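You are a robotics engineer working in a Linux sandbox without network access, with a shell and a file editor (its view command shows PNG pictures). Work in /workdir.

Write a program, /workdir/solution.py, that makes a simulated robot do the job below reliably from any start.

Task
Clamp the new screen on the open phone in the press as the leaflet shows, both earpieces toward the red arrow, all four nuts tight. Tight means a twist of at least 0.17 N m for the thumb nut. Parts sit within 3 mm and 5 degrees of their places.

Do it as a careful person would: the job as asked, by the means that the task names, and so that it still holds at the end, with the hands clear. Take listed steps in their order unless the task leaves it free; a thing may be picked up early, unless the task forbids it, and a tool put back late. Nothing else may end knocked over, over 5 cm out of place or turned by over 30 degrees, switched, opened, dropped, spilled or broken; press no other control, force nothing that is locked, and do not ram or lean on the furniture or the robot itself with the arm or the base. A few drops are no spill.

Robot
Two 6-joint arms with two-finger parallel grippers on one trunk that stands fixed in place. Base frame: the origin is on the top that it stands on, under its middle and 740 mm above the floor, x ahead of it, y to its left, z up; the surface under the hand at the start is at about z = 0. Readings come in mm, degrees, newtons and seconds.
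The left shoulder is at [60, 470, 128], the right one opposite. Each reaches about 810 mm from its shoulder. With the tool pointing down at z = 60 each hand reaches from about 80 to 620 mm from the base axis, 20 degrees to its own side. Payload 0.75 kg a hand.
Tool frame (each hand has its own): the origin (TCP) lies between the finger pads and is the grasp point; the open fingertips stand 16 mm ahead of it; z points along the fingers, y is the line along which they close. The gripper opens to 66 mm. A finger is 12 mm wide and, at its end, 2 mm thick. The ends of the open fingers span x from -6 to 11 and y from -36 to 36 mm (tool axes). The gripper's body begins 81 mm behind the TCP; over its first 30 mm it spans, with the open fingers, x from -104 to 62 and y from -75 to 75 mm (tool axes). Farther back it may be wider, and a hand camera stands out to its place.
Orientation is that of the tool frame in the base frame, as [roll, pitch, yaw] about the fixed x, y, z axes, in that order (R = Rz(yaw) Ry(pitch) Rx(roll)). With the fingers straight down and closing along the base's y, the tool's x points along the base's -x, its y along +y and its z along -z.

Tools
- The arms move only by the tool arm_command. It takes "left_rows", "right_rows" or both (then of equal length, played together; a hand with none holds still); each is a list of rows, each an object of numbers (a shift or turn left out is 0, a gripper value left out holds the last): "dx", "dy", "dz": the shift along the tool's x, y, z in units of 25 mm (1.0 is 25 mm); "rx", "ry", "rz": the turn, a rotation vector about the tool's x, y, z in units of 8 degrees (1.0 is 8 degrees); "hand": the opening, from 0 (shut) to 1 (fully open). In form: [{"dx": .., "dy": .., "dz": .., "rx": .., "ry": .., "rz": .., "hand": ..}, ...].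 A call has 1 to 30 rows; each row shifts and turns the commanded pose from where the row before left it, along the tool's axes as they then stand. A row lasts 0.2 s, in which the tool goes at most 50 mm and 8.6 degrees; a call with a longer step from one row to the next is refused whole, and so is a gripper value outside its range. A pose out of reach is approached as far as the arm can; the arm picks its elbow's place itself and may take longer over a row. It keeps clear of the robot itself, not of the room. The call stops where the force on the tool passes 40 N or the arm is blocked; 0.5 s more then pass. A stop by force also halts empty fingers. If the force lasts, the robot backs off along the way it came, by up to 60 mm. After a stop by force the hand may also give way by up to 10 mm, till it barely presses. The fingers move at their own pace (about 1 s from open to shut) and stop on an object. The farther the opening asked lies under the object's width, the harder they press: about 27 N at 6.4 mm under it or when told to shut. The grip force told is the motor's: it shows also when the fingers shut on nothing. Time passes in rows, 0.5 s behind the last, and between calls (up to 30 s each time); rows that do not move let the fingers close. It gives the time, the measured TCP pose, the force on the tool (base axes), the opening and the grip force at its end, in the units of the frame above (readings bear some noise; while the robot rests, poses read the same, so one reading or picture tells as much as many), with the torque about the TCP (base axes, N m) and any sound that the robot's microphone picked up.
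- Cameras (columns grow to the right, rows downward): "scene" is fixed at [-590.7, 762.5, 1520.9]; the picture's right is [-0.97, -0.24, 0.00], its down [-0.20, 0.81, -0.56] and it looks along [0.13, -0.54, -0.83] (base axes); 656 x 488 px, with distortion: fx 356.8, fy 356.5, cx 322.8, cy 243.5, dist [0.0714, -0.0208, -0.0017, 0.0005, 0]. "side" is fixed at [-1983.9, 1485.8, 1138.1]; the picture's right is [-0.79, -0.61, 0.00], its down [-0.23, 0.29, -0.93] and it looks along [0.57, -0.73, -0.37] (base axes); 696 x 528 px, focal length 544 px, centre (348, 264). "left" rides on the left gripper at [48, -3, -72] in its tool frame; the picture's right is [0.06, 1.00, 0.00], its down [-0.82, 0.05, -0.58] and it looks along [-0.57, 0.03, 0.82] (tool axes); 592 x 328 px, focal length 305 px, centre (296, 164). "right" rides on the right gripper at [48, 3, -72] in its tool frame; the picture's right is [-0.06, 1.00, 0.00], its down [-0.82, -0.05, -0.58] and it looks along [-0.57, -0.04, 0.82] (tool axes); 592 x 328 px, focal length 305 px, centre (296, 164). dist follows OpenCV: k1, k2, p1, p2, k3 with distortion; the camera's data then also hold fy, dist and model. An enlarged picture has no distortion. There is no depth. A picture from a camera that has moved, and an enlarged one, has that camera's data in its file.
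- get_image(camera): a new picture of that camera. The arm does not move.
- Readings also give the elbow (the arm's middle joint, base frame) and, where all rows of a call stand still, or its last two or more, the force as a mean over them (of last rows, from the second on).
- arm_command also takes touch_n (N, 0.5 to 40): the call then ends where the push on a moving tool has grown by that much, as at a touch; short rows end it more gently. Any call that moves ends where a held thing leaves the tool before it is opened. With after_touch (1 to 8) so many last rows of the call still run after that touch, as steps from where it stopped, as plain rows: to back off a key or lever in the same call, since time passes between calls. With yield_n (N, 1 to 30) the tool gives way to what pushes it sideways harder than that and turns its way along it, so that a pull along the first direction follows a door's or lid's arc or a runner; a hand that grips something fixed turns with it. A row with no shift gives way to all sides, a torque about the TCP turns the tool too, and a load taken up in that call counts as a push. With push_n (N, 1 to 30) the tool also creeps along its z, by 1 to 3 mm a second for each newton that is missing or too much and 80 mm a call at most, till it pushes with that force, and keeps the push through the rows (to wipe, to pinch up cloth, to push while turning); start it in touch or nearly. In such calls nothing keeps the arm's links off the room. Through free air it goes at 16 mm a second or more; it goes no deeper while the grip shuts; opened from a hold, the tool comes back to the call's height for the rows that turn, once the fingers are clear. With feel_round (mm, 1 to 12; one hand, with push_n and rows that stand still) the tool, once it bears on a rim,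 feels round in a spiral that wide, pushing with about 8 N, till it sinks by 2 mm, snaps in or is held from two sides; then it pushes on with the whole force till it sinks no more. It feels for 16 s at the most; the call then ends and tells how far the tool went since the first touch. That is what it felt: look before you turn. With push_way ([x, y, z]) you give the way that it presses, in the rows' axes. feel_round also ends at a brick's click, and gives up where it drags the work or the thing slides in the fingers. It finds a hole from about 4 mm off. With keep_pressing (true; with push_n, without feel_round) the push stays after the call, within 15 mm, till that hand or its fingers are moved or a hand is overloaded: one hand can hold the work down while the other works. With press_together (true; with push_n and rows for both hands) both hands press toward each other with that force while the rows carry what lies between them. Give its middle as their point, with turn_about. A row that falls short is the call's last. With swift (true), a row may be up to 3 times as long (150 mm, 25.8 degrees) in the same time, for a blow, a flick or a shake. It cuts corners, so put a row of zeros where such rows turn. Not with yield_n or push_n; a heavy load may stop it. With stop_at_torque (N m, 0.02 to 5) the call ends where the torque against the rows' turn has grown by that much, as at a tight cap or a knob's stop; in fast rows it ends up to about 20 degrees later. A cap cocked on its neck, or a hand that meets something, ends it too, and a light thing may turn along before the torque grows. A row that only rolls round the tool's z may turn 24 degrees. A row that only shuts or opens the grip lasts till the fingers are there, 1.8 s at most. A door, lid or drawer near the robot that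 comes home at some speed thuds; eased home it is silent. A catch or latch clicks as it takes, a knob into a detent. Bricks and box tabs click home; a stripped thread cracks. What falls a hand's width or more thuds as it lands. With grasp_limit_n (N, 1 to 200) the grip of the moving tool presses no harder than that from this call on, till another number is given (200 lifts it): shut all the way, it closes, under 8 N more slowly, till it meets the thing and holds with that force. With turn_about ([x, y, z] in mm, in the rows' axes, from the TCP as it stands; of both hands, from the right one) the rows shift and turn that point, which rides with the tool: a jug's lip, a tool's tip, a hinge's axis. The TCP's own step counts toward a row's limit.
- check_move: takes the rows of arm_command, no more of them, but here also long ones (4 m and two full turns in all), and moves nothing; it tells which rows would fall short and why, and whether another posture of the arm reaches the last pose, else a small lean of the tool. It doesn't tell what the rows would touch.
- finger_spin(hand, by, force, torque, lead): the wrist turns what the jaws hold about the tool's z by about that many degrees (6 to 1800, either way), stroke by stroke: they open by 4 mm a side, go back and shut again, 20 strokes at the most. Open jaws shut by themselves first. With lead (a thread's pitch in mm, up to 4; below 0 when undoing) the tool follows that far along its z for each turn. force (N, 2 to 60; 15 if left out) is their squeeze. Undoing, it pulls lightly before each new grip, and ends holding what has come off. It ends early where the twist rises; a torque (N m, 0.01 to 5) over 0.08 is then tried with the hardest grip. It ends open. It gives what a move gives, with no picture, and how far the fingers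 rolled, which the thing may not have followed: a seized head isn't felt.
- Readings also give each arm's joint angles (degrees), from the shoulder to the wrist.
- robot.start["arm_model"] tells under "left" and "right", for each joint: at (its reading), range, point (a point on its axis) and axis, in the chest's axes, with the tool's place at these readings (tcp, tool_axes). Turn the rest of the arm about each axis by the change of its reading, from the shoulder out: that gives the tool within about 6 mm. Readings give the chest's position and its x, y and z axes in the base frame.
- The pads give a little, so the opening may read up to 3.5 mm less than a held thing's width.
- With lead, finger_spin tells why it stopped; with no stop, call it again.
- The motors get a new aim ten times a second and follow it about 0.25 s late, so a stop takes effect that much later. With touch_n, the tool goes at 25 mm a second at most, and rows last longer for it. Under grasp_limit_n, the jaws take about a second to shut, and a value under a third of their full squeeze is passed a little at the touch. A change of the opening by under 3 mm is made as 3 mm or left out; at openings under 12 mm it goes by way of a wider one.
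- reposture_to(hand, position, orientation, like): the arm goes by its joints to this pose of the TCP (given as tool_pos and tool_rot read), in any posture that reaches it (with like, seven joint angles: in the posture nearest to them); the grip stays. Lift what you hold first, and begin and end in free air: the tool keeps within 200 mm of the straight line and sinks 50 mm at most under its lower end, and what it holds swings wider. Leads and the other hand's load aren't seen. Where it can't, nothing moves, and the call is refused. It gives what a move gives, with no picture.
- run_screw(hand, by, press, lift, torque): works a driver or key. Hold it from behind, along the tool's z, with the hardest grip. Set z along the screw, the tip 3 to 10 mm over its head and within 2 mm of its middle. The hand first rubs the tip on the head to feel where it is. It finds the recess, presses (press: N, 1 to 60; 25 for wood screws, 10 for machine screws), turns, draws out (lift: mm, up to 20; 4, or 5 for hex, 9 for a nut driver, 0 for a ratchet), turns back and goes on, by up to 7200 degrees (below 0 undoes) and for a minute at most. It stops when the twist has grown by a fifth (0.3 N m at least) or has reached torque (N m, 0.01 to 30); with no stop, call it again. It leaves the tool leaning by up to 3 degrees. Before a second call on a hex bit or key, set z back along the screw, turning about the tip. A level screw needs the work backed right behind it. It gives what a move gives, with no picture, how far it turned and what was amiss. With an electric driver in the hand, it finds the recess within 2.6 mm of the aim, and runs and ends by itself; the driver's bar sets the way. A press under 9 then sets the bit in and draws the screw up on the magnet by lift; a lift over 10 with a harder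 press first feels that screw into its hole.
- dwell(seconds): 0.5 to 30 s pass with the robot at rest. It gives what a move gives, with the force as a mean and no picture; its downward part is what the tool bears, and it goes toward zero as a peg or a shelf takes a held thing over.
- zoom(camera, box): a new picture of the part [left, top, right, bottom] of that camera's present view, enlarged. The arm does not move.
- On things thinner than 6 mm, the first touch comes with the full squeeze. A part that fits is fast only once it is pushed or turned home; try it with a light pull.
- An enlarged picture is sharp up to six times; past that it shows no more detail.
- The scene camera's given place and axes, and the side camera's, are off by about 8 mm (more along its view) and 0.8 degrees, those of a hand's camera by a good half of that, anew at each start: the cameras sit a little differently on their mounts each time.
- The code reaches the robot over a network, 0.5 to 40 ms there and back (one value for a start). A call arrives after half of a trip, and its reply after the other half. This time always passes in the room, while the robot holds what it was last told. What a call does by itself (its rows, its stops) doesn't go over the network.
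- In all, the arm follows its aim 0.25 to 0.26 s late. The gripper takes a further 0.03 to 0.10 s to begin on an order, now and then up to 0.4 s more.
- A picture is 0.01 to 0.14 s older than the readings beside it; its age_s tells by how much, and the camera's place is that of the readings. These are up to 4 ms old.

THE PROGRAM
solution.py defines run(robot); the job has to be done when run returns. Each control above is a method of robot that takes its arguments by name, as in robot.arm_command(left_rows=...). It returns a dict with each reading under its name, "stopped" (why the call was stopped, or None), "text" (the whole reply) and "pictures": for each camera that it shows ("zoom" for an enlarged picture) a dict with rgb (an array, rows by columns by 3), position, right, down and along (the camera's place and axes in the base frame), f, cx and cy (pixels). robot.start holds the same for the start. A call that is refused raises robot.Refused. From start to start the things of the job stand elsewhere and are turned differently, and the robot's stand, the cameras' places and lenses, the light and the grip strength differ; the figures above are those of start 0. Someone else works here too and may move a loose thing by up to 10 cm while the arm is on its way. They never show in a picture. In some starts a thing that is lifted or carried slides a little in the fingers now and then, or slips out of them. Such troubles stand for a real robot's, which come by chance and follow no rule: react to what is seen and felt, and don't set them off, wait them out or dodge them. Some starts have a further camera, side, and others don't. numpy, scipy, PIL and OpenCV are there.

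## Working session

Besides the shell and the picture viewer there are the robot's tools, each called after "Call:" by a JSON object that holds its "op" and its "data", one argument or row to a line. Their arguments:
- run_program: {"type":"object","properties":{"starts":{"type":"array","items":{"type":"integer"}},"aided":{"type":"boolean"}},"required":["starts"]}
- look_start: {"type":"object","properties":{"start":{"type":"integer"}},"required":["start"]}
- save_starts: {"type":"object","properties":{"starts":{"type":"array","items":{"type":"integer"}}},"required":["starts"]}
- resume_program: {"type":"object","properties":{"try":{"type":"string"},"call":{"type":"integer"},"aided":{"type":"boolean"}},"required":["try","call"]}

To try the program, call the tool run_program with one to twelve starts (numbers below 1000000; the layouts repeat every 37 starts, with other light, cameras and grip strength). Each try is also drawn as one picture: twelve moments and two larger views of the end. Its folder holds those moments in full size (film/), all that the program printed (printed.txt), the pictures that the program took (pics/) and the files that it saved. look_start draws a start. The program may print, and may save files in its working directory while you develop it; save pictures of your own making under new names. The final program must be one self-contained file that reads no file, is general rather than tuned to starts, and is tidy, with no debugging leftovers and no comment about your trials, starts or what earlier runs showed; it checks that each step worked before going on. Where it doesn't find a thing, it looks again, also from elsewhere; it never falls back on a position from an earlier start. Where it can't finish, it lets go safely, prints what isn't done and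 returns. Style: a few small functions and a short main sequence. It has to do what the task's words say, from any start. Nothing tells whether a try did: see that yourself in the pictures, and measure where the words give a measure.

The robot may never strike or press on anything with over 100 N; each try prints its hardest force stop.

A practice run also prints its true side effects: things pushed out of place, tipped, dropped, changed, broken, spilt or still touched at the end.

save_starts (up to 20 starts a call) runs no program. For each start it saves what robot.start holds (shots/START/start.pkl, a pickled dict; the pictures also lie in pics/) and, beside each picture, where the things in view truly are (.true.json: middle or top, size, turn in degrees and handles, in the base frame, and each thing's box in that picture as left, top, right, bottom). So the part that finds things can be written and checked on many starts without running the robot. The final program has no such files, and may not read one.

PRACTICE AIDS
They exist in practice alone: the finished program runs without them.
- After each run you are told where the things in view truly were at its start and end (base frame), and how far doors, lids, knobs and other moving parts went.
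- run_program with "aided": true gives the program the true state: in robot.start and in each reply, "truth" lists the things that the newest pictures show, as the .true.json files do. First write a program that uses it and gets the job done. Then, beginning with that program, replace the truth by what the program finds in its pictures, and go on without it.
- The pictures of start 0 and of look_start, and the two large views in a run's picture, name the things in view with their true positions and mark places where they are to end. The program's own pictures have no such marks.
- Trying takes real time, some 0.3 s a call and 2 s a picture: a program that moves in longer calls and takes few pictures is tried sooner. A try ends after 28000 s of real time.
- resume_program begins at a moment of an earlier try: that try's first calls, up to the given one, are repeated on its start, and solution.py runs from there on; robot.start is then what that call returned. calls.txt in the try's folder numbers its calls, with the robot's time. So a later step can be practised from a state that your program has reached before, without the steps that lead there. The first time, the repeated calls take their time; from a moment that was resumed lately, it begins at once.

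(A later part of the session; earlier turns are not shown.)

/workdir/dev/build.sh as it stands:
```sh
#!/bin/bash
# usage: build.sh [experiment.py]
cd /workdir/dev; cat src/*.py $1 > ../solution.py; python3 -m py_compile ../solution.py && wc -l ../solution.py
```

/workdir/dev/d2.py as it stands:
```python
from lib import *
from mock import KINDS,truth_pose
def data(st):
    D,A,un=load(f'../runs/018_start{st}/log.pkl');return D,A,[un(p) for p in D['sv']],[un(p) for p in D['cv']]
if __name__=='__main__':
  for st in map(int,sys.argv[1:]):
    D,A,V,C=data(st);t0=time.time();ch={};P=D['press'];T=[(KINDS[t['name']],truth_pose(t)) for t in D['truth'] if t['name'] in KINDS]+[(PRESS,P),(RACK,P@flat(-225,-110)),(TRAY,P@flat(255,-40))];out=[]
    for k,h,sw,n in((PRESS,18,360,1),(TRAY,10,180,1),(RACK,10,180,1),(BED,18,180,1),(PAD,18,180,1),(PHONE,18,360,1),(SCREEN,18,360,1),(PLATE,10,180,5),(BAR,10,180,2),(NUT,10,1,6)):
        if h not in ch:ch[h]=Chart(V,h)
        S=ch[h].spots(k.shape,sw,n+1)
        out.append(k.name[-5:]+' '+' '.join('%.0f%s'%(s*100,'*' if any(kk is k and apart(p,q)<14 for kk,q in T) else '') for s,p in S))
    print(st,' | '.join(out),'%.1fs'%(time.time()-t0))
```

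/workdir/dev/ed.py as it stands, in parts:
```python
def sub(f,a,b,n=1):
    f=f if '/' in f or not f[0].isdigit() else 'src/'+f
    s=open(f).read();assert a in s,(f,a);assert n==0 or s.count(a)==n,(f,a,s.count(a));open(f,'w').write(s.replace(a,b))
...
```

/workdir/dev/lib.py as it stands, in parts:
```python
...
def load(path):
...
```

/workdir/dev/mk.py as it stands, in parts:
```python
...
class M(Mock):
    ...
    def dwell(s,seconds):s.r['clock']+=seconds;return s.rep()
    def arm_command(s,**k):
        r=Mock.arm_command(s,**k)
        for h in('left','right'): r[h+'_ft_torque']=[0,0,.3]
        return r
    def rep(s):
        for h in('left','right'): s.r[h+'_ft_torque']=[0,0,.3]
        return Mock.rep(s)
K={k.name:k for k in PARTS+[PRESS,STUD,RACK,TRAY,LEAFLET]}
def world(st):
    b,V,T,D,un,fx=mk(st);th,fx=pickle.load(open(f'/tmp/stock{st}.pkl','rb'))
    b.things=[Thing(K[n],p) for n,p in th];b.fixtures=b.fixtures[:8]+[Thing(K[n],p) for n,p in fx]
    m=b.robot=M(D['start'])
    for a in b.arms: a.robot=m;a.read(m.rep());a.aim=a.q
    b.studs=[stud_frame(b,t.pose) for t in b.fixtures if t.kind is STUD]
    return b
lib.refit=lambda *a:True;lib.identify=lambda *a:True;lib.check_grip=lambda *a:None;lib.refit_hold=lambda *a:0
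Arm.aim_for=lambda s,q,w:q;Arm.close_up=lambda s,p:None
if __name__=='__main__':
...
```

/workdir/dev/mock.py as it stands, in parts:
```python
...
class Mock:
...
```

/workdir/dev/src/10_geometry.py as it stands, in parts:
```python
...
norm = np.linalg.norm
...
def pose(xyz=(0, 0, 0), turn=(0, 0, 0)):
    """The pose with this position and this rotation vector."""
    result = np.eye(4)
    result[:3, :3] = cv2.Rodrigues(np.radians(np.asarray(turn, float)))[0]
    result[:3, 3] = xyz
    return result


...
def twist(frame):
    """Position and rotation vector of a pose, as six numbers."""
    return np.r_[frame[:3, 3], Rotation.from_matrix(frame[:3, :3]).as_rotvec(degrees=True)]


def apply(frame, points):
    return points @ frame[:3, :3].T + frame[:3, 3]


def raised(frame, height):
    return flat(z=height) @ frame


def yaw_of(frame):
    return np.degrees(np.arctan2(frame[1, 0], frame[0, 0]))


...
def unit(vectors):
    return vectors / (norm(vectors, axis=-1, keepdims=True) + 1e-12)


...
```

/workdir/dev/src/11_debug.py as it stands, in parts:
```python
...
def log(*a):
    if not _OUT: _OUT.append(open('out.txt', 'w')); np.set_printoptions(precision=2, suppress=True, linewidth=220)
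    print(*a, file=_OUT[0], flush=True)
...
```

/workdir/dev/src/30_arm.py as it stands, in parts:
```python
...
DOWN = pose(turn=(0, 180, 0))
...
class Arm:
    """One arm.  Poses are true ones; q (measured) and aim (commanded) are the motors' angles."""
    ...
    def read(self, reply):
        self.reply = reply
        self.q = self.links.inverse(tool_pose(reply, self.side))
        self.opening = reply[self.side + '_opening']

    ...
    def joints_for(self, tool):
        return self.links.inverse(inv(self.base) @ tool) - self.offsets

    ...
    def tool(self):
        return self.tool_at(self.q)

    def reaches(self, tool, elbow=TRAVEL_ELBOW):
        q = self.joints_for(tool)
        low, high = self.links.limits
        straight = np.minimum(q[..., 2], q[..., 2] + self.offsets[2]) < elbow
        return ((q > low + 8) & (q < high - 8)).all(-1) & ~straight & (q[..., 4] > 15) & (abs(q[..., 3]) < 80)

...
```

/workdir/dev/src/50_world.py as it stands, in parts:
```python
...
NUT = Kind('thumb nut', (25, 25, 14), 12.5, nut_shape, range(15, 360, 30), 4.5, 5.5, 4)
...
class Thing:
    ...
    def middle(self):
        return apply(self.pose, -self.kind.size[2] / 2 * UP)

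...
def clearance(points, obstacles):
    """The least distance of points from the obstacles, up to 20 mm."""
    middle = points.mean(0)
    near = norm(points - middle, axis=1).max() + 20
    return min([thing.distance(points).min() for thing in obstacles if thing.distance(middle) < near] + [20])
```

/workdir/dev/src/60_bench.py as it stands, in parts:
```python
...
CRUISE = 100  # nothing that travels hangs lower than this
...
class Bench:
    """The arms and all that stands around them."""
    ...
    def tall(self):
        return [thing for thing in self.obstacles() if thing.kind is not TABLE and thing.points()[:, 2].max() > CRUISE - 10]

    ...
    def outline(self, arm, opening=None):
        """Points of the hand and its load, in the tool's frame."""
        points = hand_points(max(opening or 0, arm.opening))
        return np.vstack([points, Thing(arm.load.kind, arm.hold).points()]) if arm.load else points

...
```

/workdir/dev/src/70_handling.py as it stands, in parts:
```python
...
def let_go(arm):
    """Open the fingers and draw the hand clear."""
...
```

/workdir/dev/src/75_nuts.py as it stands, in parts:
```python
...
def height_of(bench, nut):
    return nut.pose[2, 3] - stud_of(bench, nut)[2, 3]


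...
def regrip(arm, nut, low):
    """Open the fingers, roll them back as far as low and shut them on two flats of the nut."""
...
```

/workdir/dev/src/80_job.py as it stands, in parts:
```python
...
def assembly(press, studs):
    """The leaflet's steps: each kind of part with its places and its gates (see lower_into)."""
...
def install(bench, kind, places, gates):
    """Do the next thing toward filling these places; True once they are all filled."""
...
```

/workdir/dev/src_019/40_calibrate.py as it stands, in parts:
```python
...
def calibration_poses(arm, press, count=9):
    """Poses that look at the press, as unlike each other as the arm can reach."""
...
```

```bash
cd /workdir/dev; nproc; free -g | head -2; cat lib.py | head -40; python3 - <<'E'
s=open('mk.py').read()
s=s.replace("""    def arm_command(s,**k):
        r=Mock.arm_command(s,**k)
        for h in('left','right'): r[h+'_ft_torque']=[0,0,.3]
        return r
    def rep(s):
        for h in('left','right'): s.r[h+'_ft_torque']=[0,0,.3]
        return Mock.rep(s)""","""    def check_move(s,**k):
        h=[h for h in s.P if h+'_rows' in k][0];P=s.P[h]
        for r in k[h+'_rows']: P=P@pose([r.get(a,0)*25 for a in('dx','dy','dz')],[r.get(a,0)*8 for a in('rx','ry','rz')])
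        v=P[:2,3]-[60,470*(1 if h=='left' else -1)];rad=abs(P[:2,1]@unit(v))>.5;tilt=P[:2,2]@unit(v)
        return dict(text='would fall short: row 4, 5' if norm(v)<(155 if rad or abs(tilt)<.25 else 135) else 'ok')
    def rep(s):
        for h in('left','right'):
            s.r[h+'_ft_torque']=[0,0,.6]
            if s.r[h+'_opening']<1: s.r[h+'_opening']=22.1
        return Mock.rep(s)""")
s=s.replace("lib.refit_hold=lambda *a:0","lib.refit_hold=lambda *a:0;lib.find_collar=lambda *a:None")
open('mk.py','w').write(s)
E
ls ../runs | sed 's/_start.*//' | uniq -c | tail -15; ls -d ../runs/016* ../runs/018*
```

```text
2
               total        used        free      shared  buff/cache   available
Mem:               3           0           3           0           0           3
import glob,pickle,os,sys,time
_d=os.path.dirname(os.path.abspath(__file__))
for _f in sorted(glob.glob(_d+'/src/*.py')): exec(compile(open(_f).read(),_f,'exec'))
np.set_printoptions(precision=2,suppress=True,linewidth=200)
def draw(view,shape,frame,scale=2,im=None,col=(0,255,0),gamma=.7):
    if im is None: im=cv2.resize(((view.rgb[...,::-1]/255)**gamma*255).astype(np.uint8),None,fx=scale,fy=scale,interpolation=cv2.INTER_CUBIC)
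    if shape is None: return im
    p,uv,n,t=outline_in(view,shape,frame)
    if len(p):
        s,ok=find_edges(view,uv,n,t,2)
        for a,b,c in zip(uv,s,ok): cv2.circle(im,tuple((a*scale-.5).round().astype(int).tolist()),1,col if c and abs(b)<.9 else (0,0,255),-1)
    return im
def sheet(ims,cols,path):
    h=max(i.shape[0] for i in ims);w=max(i.shape[1] for i in ims)
    ims=[cv2.copyMakeBorder(i,0,h-i.shape[0],0,w-i.shape[1],0) for i in ims]
    ims=ims+[np.zeros_like(ims[0])]*(-len(ims)%cols)
    cv2.imwrite(path,np.vstack([np.hstack(ims[i:i+cols]) for i in range(0,len(ims),cols)]))
def rd(r,h):
    t=np.eye(4);t[:3,3]=r[h+'_tool_pos'];t[:3,:3]=Rotation.from_euler('xyz',r[h+'_tool_rot'],degrees=True).as_matrix();return t
class FakeRobot:
    def __init__(s,start): s.start=start
def load(path):
    D=pickle.load(open(path,'rb'));r=FakeRobot(D['start']);A={}
    for s in('left','right'):
        a=A[s]=Arm(r,s)
        if 'cal' in D: a.offsets,a.mount,b=D['cal'][s];a.base=pose(b) if len(b)==3 else b
    def un(p,at=None):
        if p is None:return None
        a=A[p['side']];a.q=p['q'];a.opening=p['opening'];v=View(a,p)
        return v if at is None else View(a,p,FINEST_SCALE*norm(at-v.pose[:3,3])/p['f'])
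    return D,A,un
      3 012
      2 013
      3 014
      3 015
      8 016
      1 017
     12 018
     12 019
      1 020
      1 021
      1 022
      1 023
      1 024
      2 025
      1 026
../runs/016_start12
../runs/016_start14
../runs/016_start16
../runs/016_start18
../runs/016_start19
../runs/016_start4
../runs/016_start6
../runs/016_start8
../runs/018_start0
../runs/018_start1
../runs/018_start10
../runs/018_start11
../runs/018_start13
../runs/018_start15
../runs/018_start17
../runs/018_start2
../runs/018_start3
../runs/018_start5
../runs/018_start7
../runs/018_start9
```

```bash
cd /workdir/dev; export OMP_NUM_THREADS=1 OPENBLAS_NUM_THREADS=1; (timeout 560 python3 d6.py 0 1 2 3 4 5 6 7 8 9 > /tmp/s1.txt 2>&1 &  timeout 560 python3 d6.py 10 11 12 13 14 15 16 17 18 19 > /tmp/s2.txt 2>&1; wait); cat /tmp/s1.txt /tmp/s2.txt
```

```text
== 0 13s [0.72, 0.64, 0.83] missing [] [(' nut', 6)]
== 1 11s [0.63, 0.72, 0.91] missing [] [('bed', 5)]
== 2 14s [0.76, 0.63, 0.89] missing [] [('reen', 5), ('pad', 5), (' nut', 5), (' nut', 6)]
== 3 13s [0.72, 0.68, 0.85] missing [] []
== 4 14s [0.63, 0.65, 0.86] missing [] [('bed', 11), ('hone', 11), ('reen', 11), ('pad', 11), (' bar', 9), (' bar', 10), ('late', 11), (' nut', 10), (' nut', 9), (' nut', 11), (' nut', 11)]
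== 5 14s [0.64, 0.59, 0.88] missing [] []
== 6 13s [0.66, 0.61, 0.89] missing [] [('bed', 5), ('hone', 5), ('reen', 5), (' bar', 6), (' bar', 5), ('late', 5), (' nut', 5), (' nut', 5)]
== 7 10s [0.77, 0.7, 0.88] missing [] [('bed', 5), ('hone', 5), ('reen', 5), ('pad', 7), (' bar', 6), (' bar', 9), (' nut', 6), (' nut', 5), (' nut', 5), (' nut', 7)]
== 8 14s [0.6, 0.61, 0.88] missing [] [('bed', 6), ('hone', 7), ('reen', 6), ('pad', 6), (' bar', 7), (' bar', 7), ('late', 8), (' nut', 307), (' nut', 7), (' nut', 347), (' nut', 7)]
== 9 15s [0.73, 0.64, 0.91] missing [] []
== 10 13s [0.8, 0.58, 0.87] missing [] [(' bar', 9), ('late', 6), (' nut', 5), (' nut', 5), (' nut', 6), (' nut', 7)]
== 11 14s [0.69, 0.69, 0.87] missing [] [('bed', 5), ('hone', 5), ('reen', 6), ('pad', 5), (' bar', 7), (' bar', 7), ('late', 7), (' nut', 7), (' nut', 7), (' nut', 7), (' nut', 6)]
== 12 14s [0.69, 0.62, 0.92] missing [] [('bed', 5), (' nut', 119), (' nut', 221)]
== 13 14s [0.73, 0.66, 0.88] missing [] [(' nut', 5)]
== 14 14s [0.55, 0.55, 0.88] missing [] [('bed', 11), ('hone', 10), ('reen', 10), ('pad', 10), (' bar', 10), (' bar', 8), ('late', 9), (' nut', 286), (' nut', 210), (' nut', 468), (' nut', 10)]
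== 15 14s [0.7, 0.47, 0.88] missing [] []
== 16 13s [0.68, 0.53, 0.91] missing [] []
== 17 14s [0.62, 0.71, 0.95] missing [] [('pad', 5), (' bar', 7), ('late', 6), (' nut', 6), (' nut', 7), (' nut', 7), (' nut', 5)]
== 18 14s [0.6, 0.53, 0.9] missing [] [(' bar', 6), ('late', 7), (' nut', 5), (' nut', 6), (' nut', 5)]
== 19 15s [0.73, 0.77, 0.89] missing [] []
```

```bash
cd /workdir/dev; export OMP_NUM_THREADS=1 OPENBLAS_NUM_THREADS=1; (timeout 560 python3 mk.py 0 1 2 3 4 5 6 7 8 9 > /tmp/s1.txt 2>&1 &  timeout 560 python3 mk.py 10 11 12 13 14 15 16 17 18 19 > /tmp/s2.txt 2>&1; wait); cat /tmp/s1.txt /tmp/s2.txt
```

```text
== 0 [] 9s  pin:r  pin:r  pin:r  pin:r bed:l hone:l reen:l pad:l late:r  bar:r  bar:r  nut:r  nut:r  nut:r ASIDE  nut:r(p9)  nut:r
== 1 [2] 20s  pin:r(p8)  pin:r  pin:r(p33)  pin:r(p25) bed:l hone:l reen:l pad:l late:r(p16)  bar:r ASIDE  nut:r  bar:r(p50)  nut:l  nut:r ASIDE  nut:l(p8)  nut:l ASIDE  nut:r  nut:l
== 2 [1] 18s  pin:r  pin:r  pin:r(p8)  pin:r(p8) bed:l(p16) hone:l(p25) reen:l(p25) pad:l(p25) ASIDE  nut:r late:r  bar:r  bar:r  nut:r  nut:r  nut:r  nut:r
== 3 [3] 23s  pin:r(p8)  pin:r  pin:r(p33)  pin:r(p33) bed:l hone:l reen:l pad:l ASIDE  nut:l late:l  bar:r(p8) ASIDE  bar:r  bar:l  nut:l  nut:r ASIDE  nut:r  nut:l ASIDE  nut:r  nut:l
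== 4 [] 16s  pin:r  pin:r  pin:r(p17)  pin:r(p25) bed:l hone:l reen:l pad:l late:r  bar:r  bar:r(p16)  nut:l  nut:r ASIDE  nut:r  nut:l ASIDE  nut:r  nut:l
== 5 [] 33s  pin:r  pin:r  pin:r  pin:r bed:l hone:l reen:l pad:l late:r  bar:r  bar:r  nut:r  nut:r  nut:r ASIDE  nut:l(p34) 20s  nut:r
== 6 [] 13s  pin:r  pin:r  pin:r  pin:r bed:l hone:l reen:l pad:l late:r  bar:r(p8)  bar:r(p8)  nut:r  nut:r  nut:r  nut:r
== 7 [4] 20s  pin:r  pin:r  pin:r(p25)  pin:r(p25) bed:l hone:l reen:l pad:l late:l  bar:r  bar:r(p45)  nut:r ASIDE  nut:l(p12)  nut:l ASIDE  nut:r  nut:l ASIDE  nut:r  nut:l
== 8 [2] 24s  pin:r  pin:r  pin:r(p8)  pin:r(p8) bed:l(p16) hone:l(p25) reen:l(p25) pad:l(p25) late:r  bar:r  bar:r  nut:r  nut:r  nut:r ASIDE  nut:r(p16)  nut:r
== 9 [] 9s  pin:r  pin:r  pin:r  pin:r bed:l hone:l reen:l pad:l late:l(p13) room-2 room-3  bar:r(p13) ASIDE  nut:r  bar:r  nut:l  nut:r  nut:r  nut:r
== 10 [] 10s  pin:r  pin:r  pin:r  pin:r bed:l hone:l(p13) reen:l pad:l(p13) ASIDE  nut:r late:r  bar:r  bar:r  nut:r  nut:r  nut:r  nut:r
Traceback (most recent call last):
  File "/workdir/dev/mk.py", line 35, in <module>
    n=len(L);t1=time.time();r=fn(b,*step)
                              ~~^^^^^^^^^
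  File "/workdir/dev/src/80_job.py", line 50, in install
    return make_way(bench, thing)
  File "/workdir/dev/src/80_job.py", line 34, in make_way
    if not (any(put_aside(bench, other) for other in others) or push_out(bench, others[0])):
                                                                ~~~~~~~~^^^^^^^^^^^^^^^^^^
  File "/workdir/dev/src/70_handling.py", line 180, in push_out
    take_stock(bench, look_around(bench))
                      ~~~~~~~~~~~^^^^^^^
  File "/workdir/dev/src/66_survey.py", line 17, in look_around
    views.append(arm.picture())
                 ~~~~~~~~~~~^^
  File "/workdir/dev/src/30_arm.py", line 223, in picture
    return View(self, self.robot.get_image(camera=self.side)['pictures'][self.side])
                      ^^^^^^^^^^^^^^^^^^^^
AttributeError: 'M' object has no attribute 'get_image'
```

```bash
cd /workdir/dev; export OMP_NUM_THREADS=1 OPENBLAS_NUM_THREADS=1; python3 - <<'E'
s=open('mk.py').read()
s=s.replace("Arm.aim_for=","""lib.look_around=lambda b:None;lib.take_stock=lambda *a:None
_pp=Bench.plan_push;_po=lib.push_out
def pp(b,t,a): b.last=_pp(b,t,a);return b.last
def po(b,t):
    r=_po(b,t)
    if r: t.pose=pose(b.last[1]*.8)@t.pose;print('push',t.kind.name,t.middle.round(),twist(b.last[0]@DOWN).round(),b.last[1].round())
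    return r
Bench.plan_push=pp;lib.push_out=po
Arm.aim_for=""")
open('mk.py','w').write(s)
E
(timeout 560 python3 mk.py 11 12 13 14 15 > /tmp/s1.txt 2>&1 &  timeout 560 python3 mk.py 16 17 18 19 > /tmp/s2.txt 2>&1; wait); cat /tmp/s1.txt /tmp/s2.txt; grep -n "rooms" ../runs/019_start9/out.txt | head; grep -n "PICK\|TROUBLE\|STOP" ../runs/019_start9/out.txt | head -30
```

```text
push clamp bar [ 223. -425.    5.] [ 163. -382.   18.  -17.   29.   58.] [55. -0.  0.]
== 11 [] 71s  pin:r  pin:r  pin:r  pin:r bed:l hone:l reen:l pad:l late:r  bar:r ASIDE  nut:r 27s 31s  bar:r  nut:r  nut:r  nut:r ASIDE  nut:r(p12)  nut:r
== 12 [] 14s  pin:r  pin:r  pin:r  pin:r bed:l hone:l reen:l pad:l late:r  bar:r  bar:r  nut:r  nut:r  nut:r ASIDE  nut:r(p8)  nut:l
== 13 [] 21s  pin:r  pin:r  pin:r(p8)  pin:r(p8) bed:l(p24) hone:l(p25) reen:l(p25) pad:l(p25) ASIDE  nut:r late:r  bar:r  bar:r  nut:r  nut:r  nut:r  nut:r
== 14 [] 12s  pin:r  pin:r  pin:r  pin:r bed:l hone:l reen:l pad:l ASIDE  nut:r late:r  bar:l ASIDE  nut:r(p16)  bar:r  nut:r  nut:r  nut:l  nut:r
== 15 [] 9s  pin:r  pin:r  pin:r  pin:r bed:l hone:l reen:l pad:l late:r  bar:r  bar:r  nut:l  nut:r  nut:r ASIDE  nut:r(p16) ASIDE  nut:r(p16)  nut:r
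== 16 [] 26s  pin:r  pin:r  pin:r  pin:r bed:l hone:l reen:l pad:l late:r  bar:l 9s  bar:r  nut:r  nut:r  nut:r ASIDE  nut:r(p8) 8s  nut:l
== 17 [] 9s  pin:r  pin:r  pin:r(p8)  pin:r(p17) bed:l hone:l reen:l pad:l late:r  bar:l  bar:r  nut:r  nut:r  nut:r ASIDE  nut:r  nut:l
== 18 [] 14s  pin:r  pin:r  pin:r(p8)  pin:r(p17) bed:l hone:l reen:l pad:l late:r  bar:r  bar:r(p8)  nut:l  nut:r  nut:r ASIDE  nut:r  nut:l
== 19 [] 23s  pin:r  pin:r  pin:r(p8)  pin:r(p8) bed:l(p16) hone:l(p25) reen:l(p25) pad:l(p25) late:r  bar:r  bar:r  nut:r  nut:r  nut:r ASIDE  nut:r(p9)  nut:r
```

```bash
cd /workdir/dev; export OMP_NUM_THREADS=1 OPENBLAS_NUM_THREADS=1; ls -d ../runs/019*; cat > h1.py <<'E'
from mk import *
c0=Bench.cross
def cross(b,arm,goal,opening=None):
    n=len(L);t=arm.tool;pts=b.outline(arm,opening);c0(b,arm,goal,opening)
    for a in L[n:]:
        if 'rooms' in a[0] and max(a[1])<8: print(arm.side,a[1],twist(t@DOWN).round(),twist(goal@DOWN).round(),[(o.kind.name,round(clearance(apply(raised(t,max(CRUISE - apply(t, pts)[:, 2].min(), 0)),pts),[o])),round(clearance(apply(raised(goal,max(CRUISE - apply(goal, pts)[:, 2].min(), 0)),pts),[o]))) for o in b.tall()],arm.load and arm.load.pose[:3,3])
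Bench.cross=cross
L=[];lib.log=lambda *a:L.append(a);b=world(9)
*stack,nuts=assembly(b.press,b.studs)
for s in stack[:6]:
    while not install(b,*s):pass
print([(t.kind.name,twist(t.pose).round()) for t in b.fixtures[8:]])
for st in range(20):
    b=world(st)
    out=[]
    for arm in b.arms:
        point=b.press[:3,3];P=calibration_poses(arm,b.press);out.append((len({tuple(p.round().ravel()) for p in P}),round(arm.joints_for(P)[:,2].min()),np.ptp(arm.joints_for(P),axis=0).round()))
    print(st,b.press[:2,3].round(),out)
E
python3 h1.py
```

```text
../runs/019_start0
../runs/019_start1
../runs/019_start11
../runs/019_start13
../runs/019_start14
../runs/019_start15
../runs/019_start16
../runs/019_start19
../runs/019_start2
../runs/019_start5
../runs/019_start7
../runs/019_start9
left [-11.45  -2.89  -6.96  -6.96] [ 105.  -81.   97.  -20.   -5. -149.] [  59. -114.   51.   -6.   -6.  -85.] [('post', 20, 20), ('post', 17, 12), ('post', 20, 20), ('post', 20, 20), ('leaflet', 20, 20)] None
left [-3.24 -8.32 -8.86 -8.32] [  59. -114.   34.   -6.   -6.  -85.] [215.  -5. 103.  -6.  -6. -90.] [('post', 20, 20), ('post', 12, 20), ('post', 20, 20), ('post', 20, 20), ('leaflet', 20, 20)] [  59.29 -114.5     7.87]
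[('press', array([215.,  -5.,  18.,   0.,   0.,  90.])), ('stud', array([182.,  33.,  70.,   0.,   0.,  90.])), ('stud', array([248.,  33.,  70.,   0.,   0.,  90.])), ('stud', array([183., -44.,  70.,   0.,   0.,  90.])), ('stud', array([248., -44.,  70.,   0.,   0.,  90.])), ('leaflet', array([479., -29., 143.,  42., -42., -82.])), ('tray', array([254., 250.,   6.,   0.,   0.,  90.])), ('rack', array([ 326., -230.,   14.,    0.,    0.,   90.]))]
0 [217. -55.] [(9, 52, array([ 42.,  40.,  59.,  56.,  61., 247.])), (9, 49, array([ 33.,  35.,  56.,  53.,  45., 227.]))]
1 [367.  44.] [(9, 51, array([ 32.,  20.,  35.,  51.,  39., 223.])), (9, 53, array([ 37.,  35.,  60.,  53.,  57., 228.]))]
2 [368. -53.] [(9, 56, array([ 38.,  34.,  57.,  54.,  56., 228.])), (9, 52, array([ 31.,  17.,  31.,  49.,  30., 227.]))]
3 [369.  44.] [(9, 58, array([ 33.,  20.,  29.,  51.,  29., 224.])), (9, 51, array([ 37.,  35.,  60.,  54.,  57., 226.]))]
4 [258.  45.] [(9, 57, array([ 38.,  30.,  47.,  53.,  46., 227.])), (9, 50, array([ 42.,  52.,  74.,  56.,  66., 258.]))]
5 [220. -56.] [(9, 60, array([ 41.,  37.,  53.,  56.,  52., 247.])), (9, 60, array([ 33.,  31.,  48.,  53.,  46., 231.]))]
6 [218. -60.] [(9, 51, array([ 42.,  45.,  64.,  56.,  57., 269.])), (9, 58, array([ 32.,  30.,  47.,  53.,  46., 227.]))]
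7 [368.  40.] [(9, 52, array([ 32.,  19.,  34.,  49.,  38., 226.])), (9, 49, array([ 37.,  36.,  62.,  53.,  58., 228.]))]
8 [375. -53.] [(9, 50, array([ 38.,  41.,  64.,  52.,  62., 252.])), (9, 57, array([ 30.,  16.,  33.,  47.,  29., 230.]))]
9 [215.  -5.] [(9, 51, array([ 35.,  40.,  52.,  50.,  49., 228.])), (9, 53, array([ 34.,  45.,  65.,  50.,  54., 226.]))]
10 [271. -54.] [(9, 49, array([ 45.,  31.,  49.,  56.,  35., 279.])), (9, 50, array([ 38.,  32.,  52.,  53.,  47., 228.]))]
11 [211. -56.] [(9, 62, array([ 41.,  37.,  53.,  56.,  52., 245.])), (9, 54, array([ 33.,  28.,  53.,  53.,  48., 227.]))]
12 [218.  -5.] [(9, 55, array([ 34.,  44.,  63.,  50.,  53., 224.])), (9, 52, array([ 28.,  40.,  63.,  48.,  58., 254.]))]
13 [369. -59.] [(9, 52, array([ 42.,  41.,  62.,  53.,  60., 281.])), (9, 52, array([ 33.,  20.,  32.,  50.,  29., 226.]))]
14 [228.  -5.] [(9, 67, array([ 33.,  33.,  53.,  50.,  58., 226.])), (9, 61, array([ 36.,  35.,  57.,  53.,  55., 228.]))]
15 [171. -56.] [(9, 55, array([ 35.,  50.,  69.,  49.,  64., 227.])), (9, 50, array([ 22.,  32.,  60.,  39.,  54., 236.]))]
16 [218.  -5.] [(9, 57, array([ 34.,  43.,  60.,  49.,  53., 224.])), (9, 50, array([ 29.,  44.,  70.,  42.,  62., 227.]))]
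17 [214.  41.] [(9, 49, array([ 32.,  36.,  62.,  51.,  58., 228.])), (9, 51, array([ 41.,  46.,  62.,  53.,  58., 227.]))]
18 [216.  44.] [(9, 54, array([ 31.,  32.,  54.,  55.,  47., 227.])), (9, 51, array([ 37.,  45.,  59.,  49.,  55., 224.]))]
19 [364. -55.] [(9, 50, array([ 43.,  42.,  64.,  53.,  60., 281.])), (9, 55, array([ 31.,  18.,  36.,  47.,  30., 230.]))]
```

```bash
cd /workdir/dev; export OMP_NUM_THREADS=1 OPENBLAS_NUM_THREADS=1; cat ed.py; python3 - <<'E'
from ed import *
sub('30_arm.py',"""        return ((q > low + 8) & (q < high - 8)).all(-1) & ~straight & (q[..., 4] > 15) & (abs(q[..., 3]) < 80)""",
"""        past_trunk = (tool[..., 0, 3] < 125) & (tool[..., 1, 3] * np.sign(self.links.shoulder[1]) < -30)
        return ((q > low + 8) & (q < high - 8)).all(-1) & (q[..., 4] > 15) & (abs(q[..., 3]) < 80) & ~straight & ~past_trunk""")
E
(timeout 560 python3 mk.py 9 14 > /tmp/s1.txt 2>&1 &  timeout 560 python3 mk.py 15 16 17 > /tmp/s2.txt 2>&1; wait); cat /tmp/s1.txt /tmp/s2.txt; tail -5 ../runs/019_start9/out.txt | cut -c1-300
```

```text
def sub(f,a,b,n=1):
    f=f if '/' in f or not f[0].isdigit() else 'src/'+f
    s=open(f).read();assert a in s,(f,a);assert n==0 or s.count(a)==n,(f,a,s.count(a));open(f,'w').write(s.replace(a,b))
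def between(f,a,z,b):
    f='src/'+f;s=open(f).read();i=s.index(a);j=s.index(z,i+1) if z else len(s);open(f,'w').write(s[:i]+b+s[j:])
== 9 [] 10s  pin:r  pin:r  pin:r  pin:r bed:l hone:l reen:l pad:l late:r(p8)  bar:r(p13) ASIDE  nut:r  bar:r  nut:r  nut:r  nut:r  nut:r
== 14 [] 14s  pin:r  pin:r  pin:r  pin:r bed:l hone:l reen:l pad:l ASIDE  nut:r late:r  bar:l ASIDE  nut:r(p16)  bar:r  nut:r  nut:r  nut:l  nut:r
== 15 [] 11s  pin:r  pin:r  pin:r  pin:r bed:l hone:l reen:l pad:l late:r  bar:r  bar:r  nut:l  nut:r  nut:r ASIDE  nut:r(p16) ASIDE  nut:r(p16)  nut:r
== 16 [] 22s  pin:r  pin:r  pin:r  pin:r bed:l hone:l reen:l pad:l late:r  bar:l 8s  bar:r  nut:r  nut:r  nut:r ASIDE  nut:r(p8)  nut:l
== 17 [] 9s  pin:r  pin:r  pin:r(p8)  pin:r(p17) bed:l hone:l reen:l pad:l late:r  bar:l  bar:r  nut:r  nut:r  nut:r ASIDE  nut:r  nut:l
   candidate screen [255. 215.  18.] 0 1.86 0.88 True
   candidate screen [334. 215.  20.] 0 0.91 0.48 False
   candidate screen [250. -63.  21.] 0 0.76 0.47 False
   candidate screen [218. -90.  21.] 0 0.74 0.53 False
   candidate screen [217.  82.  20.] 0 0.71 0.49 True
```

```bash
cd /workdir/dev; cat > x7.py <<'E'


def truth_now(b,arm): return b.robot.get_image(camera=arm.side).get('truth') or []
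def tyaw(b,arm,at):
    t=min((t for t in truth_now(b,arm) if t['name']=='thumb nut'),key=lambda t:norm(np.array(t['centre'][:2])-at[:2,3]),default=None)
    return (t['yaw'],t['centre'],t['tilt']) if t and norm(np.array(t['centre'][:2])-at[:2,3])<12 else (None,None,None)
def fix(b,arm,nut,tag=''):
    y,c,tilt=tyaw(b,arm,nut.pose)
    if y is None or getattr(nut,'yaw0',None) is None: return log('TOTAL',tag,'unknown',y,c)
    e=(nut.yaw0-nut.total-y+180)%360-180;nut.total+=e
    log('TOTAL',tag,'%.0f'%nut.total,'yaw',y,c,tilt,'corr %.0f'%e,'flats %.0f'%((yaw_of(nut.pose)-y)%45-22.5),'h %.2f'%height_of(b,nut),arm.reply['clock'])
LAST={}
_turn,_start,_down,_tighten,_reach,_persist=turn_nut,start_nut,run_down,tighten,reach_for,persist
def turn_nut(b,arm,nut,deg,**k):
    q=arm.q[5];r=_turn(b,arm,nut,deg,**k);nut.total=getattr(nut,'total',0)+arm.q[5]-q;return r
def start_nut(b,arm,place):
    nut=arm.load;nut.yaw0,c,_=tyaw(b,arm,place);nut.total=0;log('CATCH',nut.yaw0,c,arm.reply[arm.side+'_contact_force'])
    _start(b,arm,place);fix(b,arm,nut,'start')
def reach_for(b,nut):
    r=_reach(b,nut);LAST['arm']=r[0];return r
def run_down(b,nut): _down(b,nut);fix(b,LAST['arm'],nut,'down')
def tighten(b,nut): r=_tighten(b,nut);fix(b,LAST['arm'],nut,'tight');return r
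def stepping(b,arm,nut,size,count,tag,stop=9):
    tq=[]
    for i in range(count):
        turn_nut(b,arm,nut,size);tq.append(arm.reply[arm.side+'_ft_torque'][2])
        if abs(tq[-1])>stop:break
    log(tag,*tq,'op',arm.opening,'q6 %.0f'%arm.q[5])
def persist(b,step,*d):
    _persist(b,step,*d)
    if step is clamp:
        log('CLAMPED',[(t['name'],t['centre'],t['yaw'],t['tilt']) for t in truth_now(b,LAST['arm'])])
        for nut in [t for t in b.things if t.kind is NUT]:
            arm,low,high=reach_for(b,nut);regrip(arm,nut,max(low+50,min(arm.q[5],high-110)))
            stepping(b,arm,nut,-2,20,'UNDO');stepping(b,arm,nut,3,25,'FWD',.45);let_go(arm);fix(b,arm,nut,'probe')
E
./build.sh x7.py
```

```text
1712 ../solution.py
```

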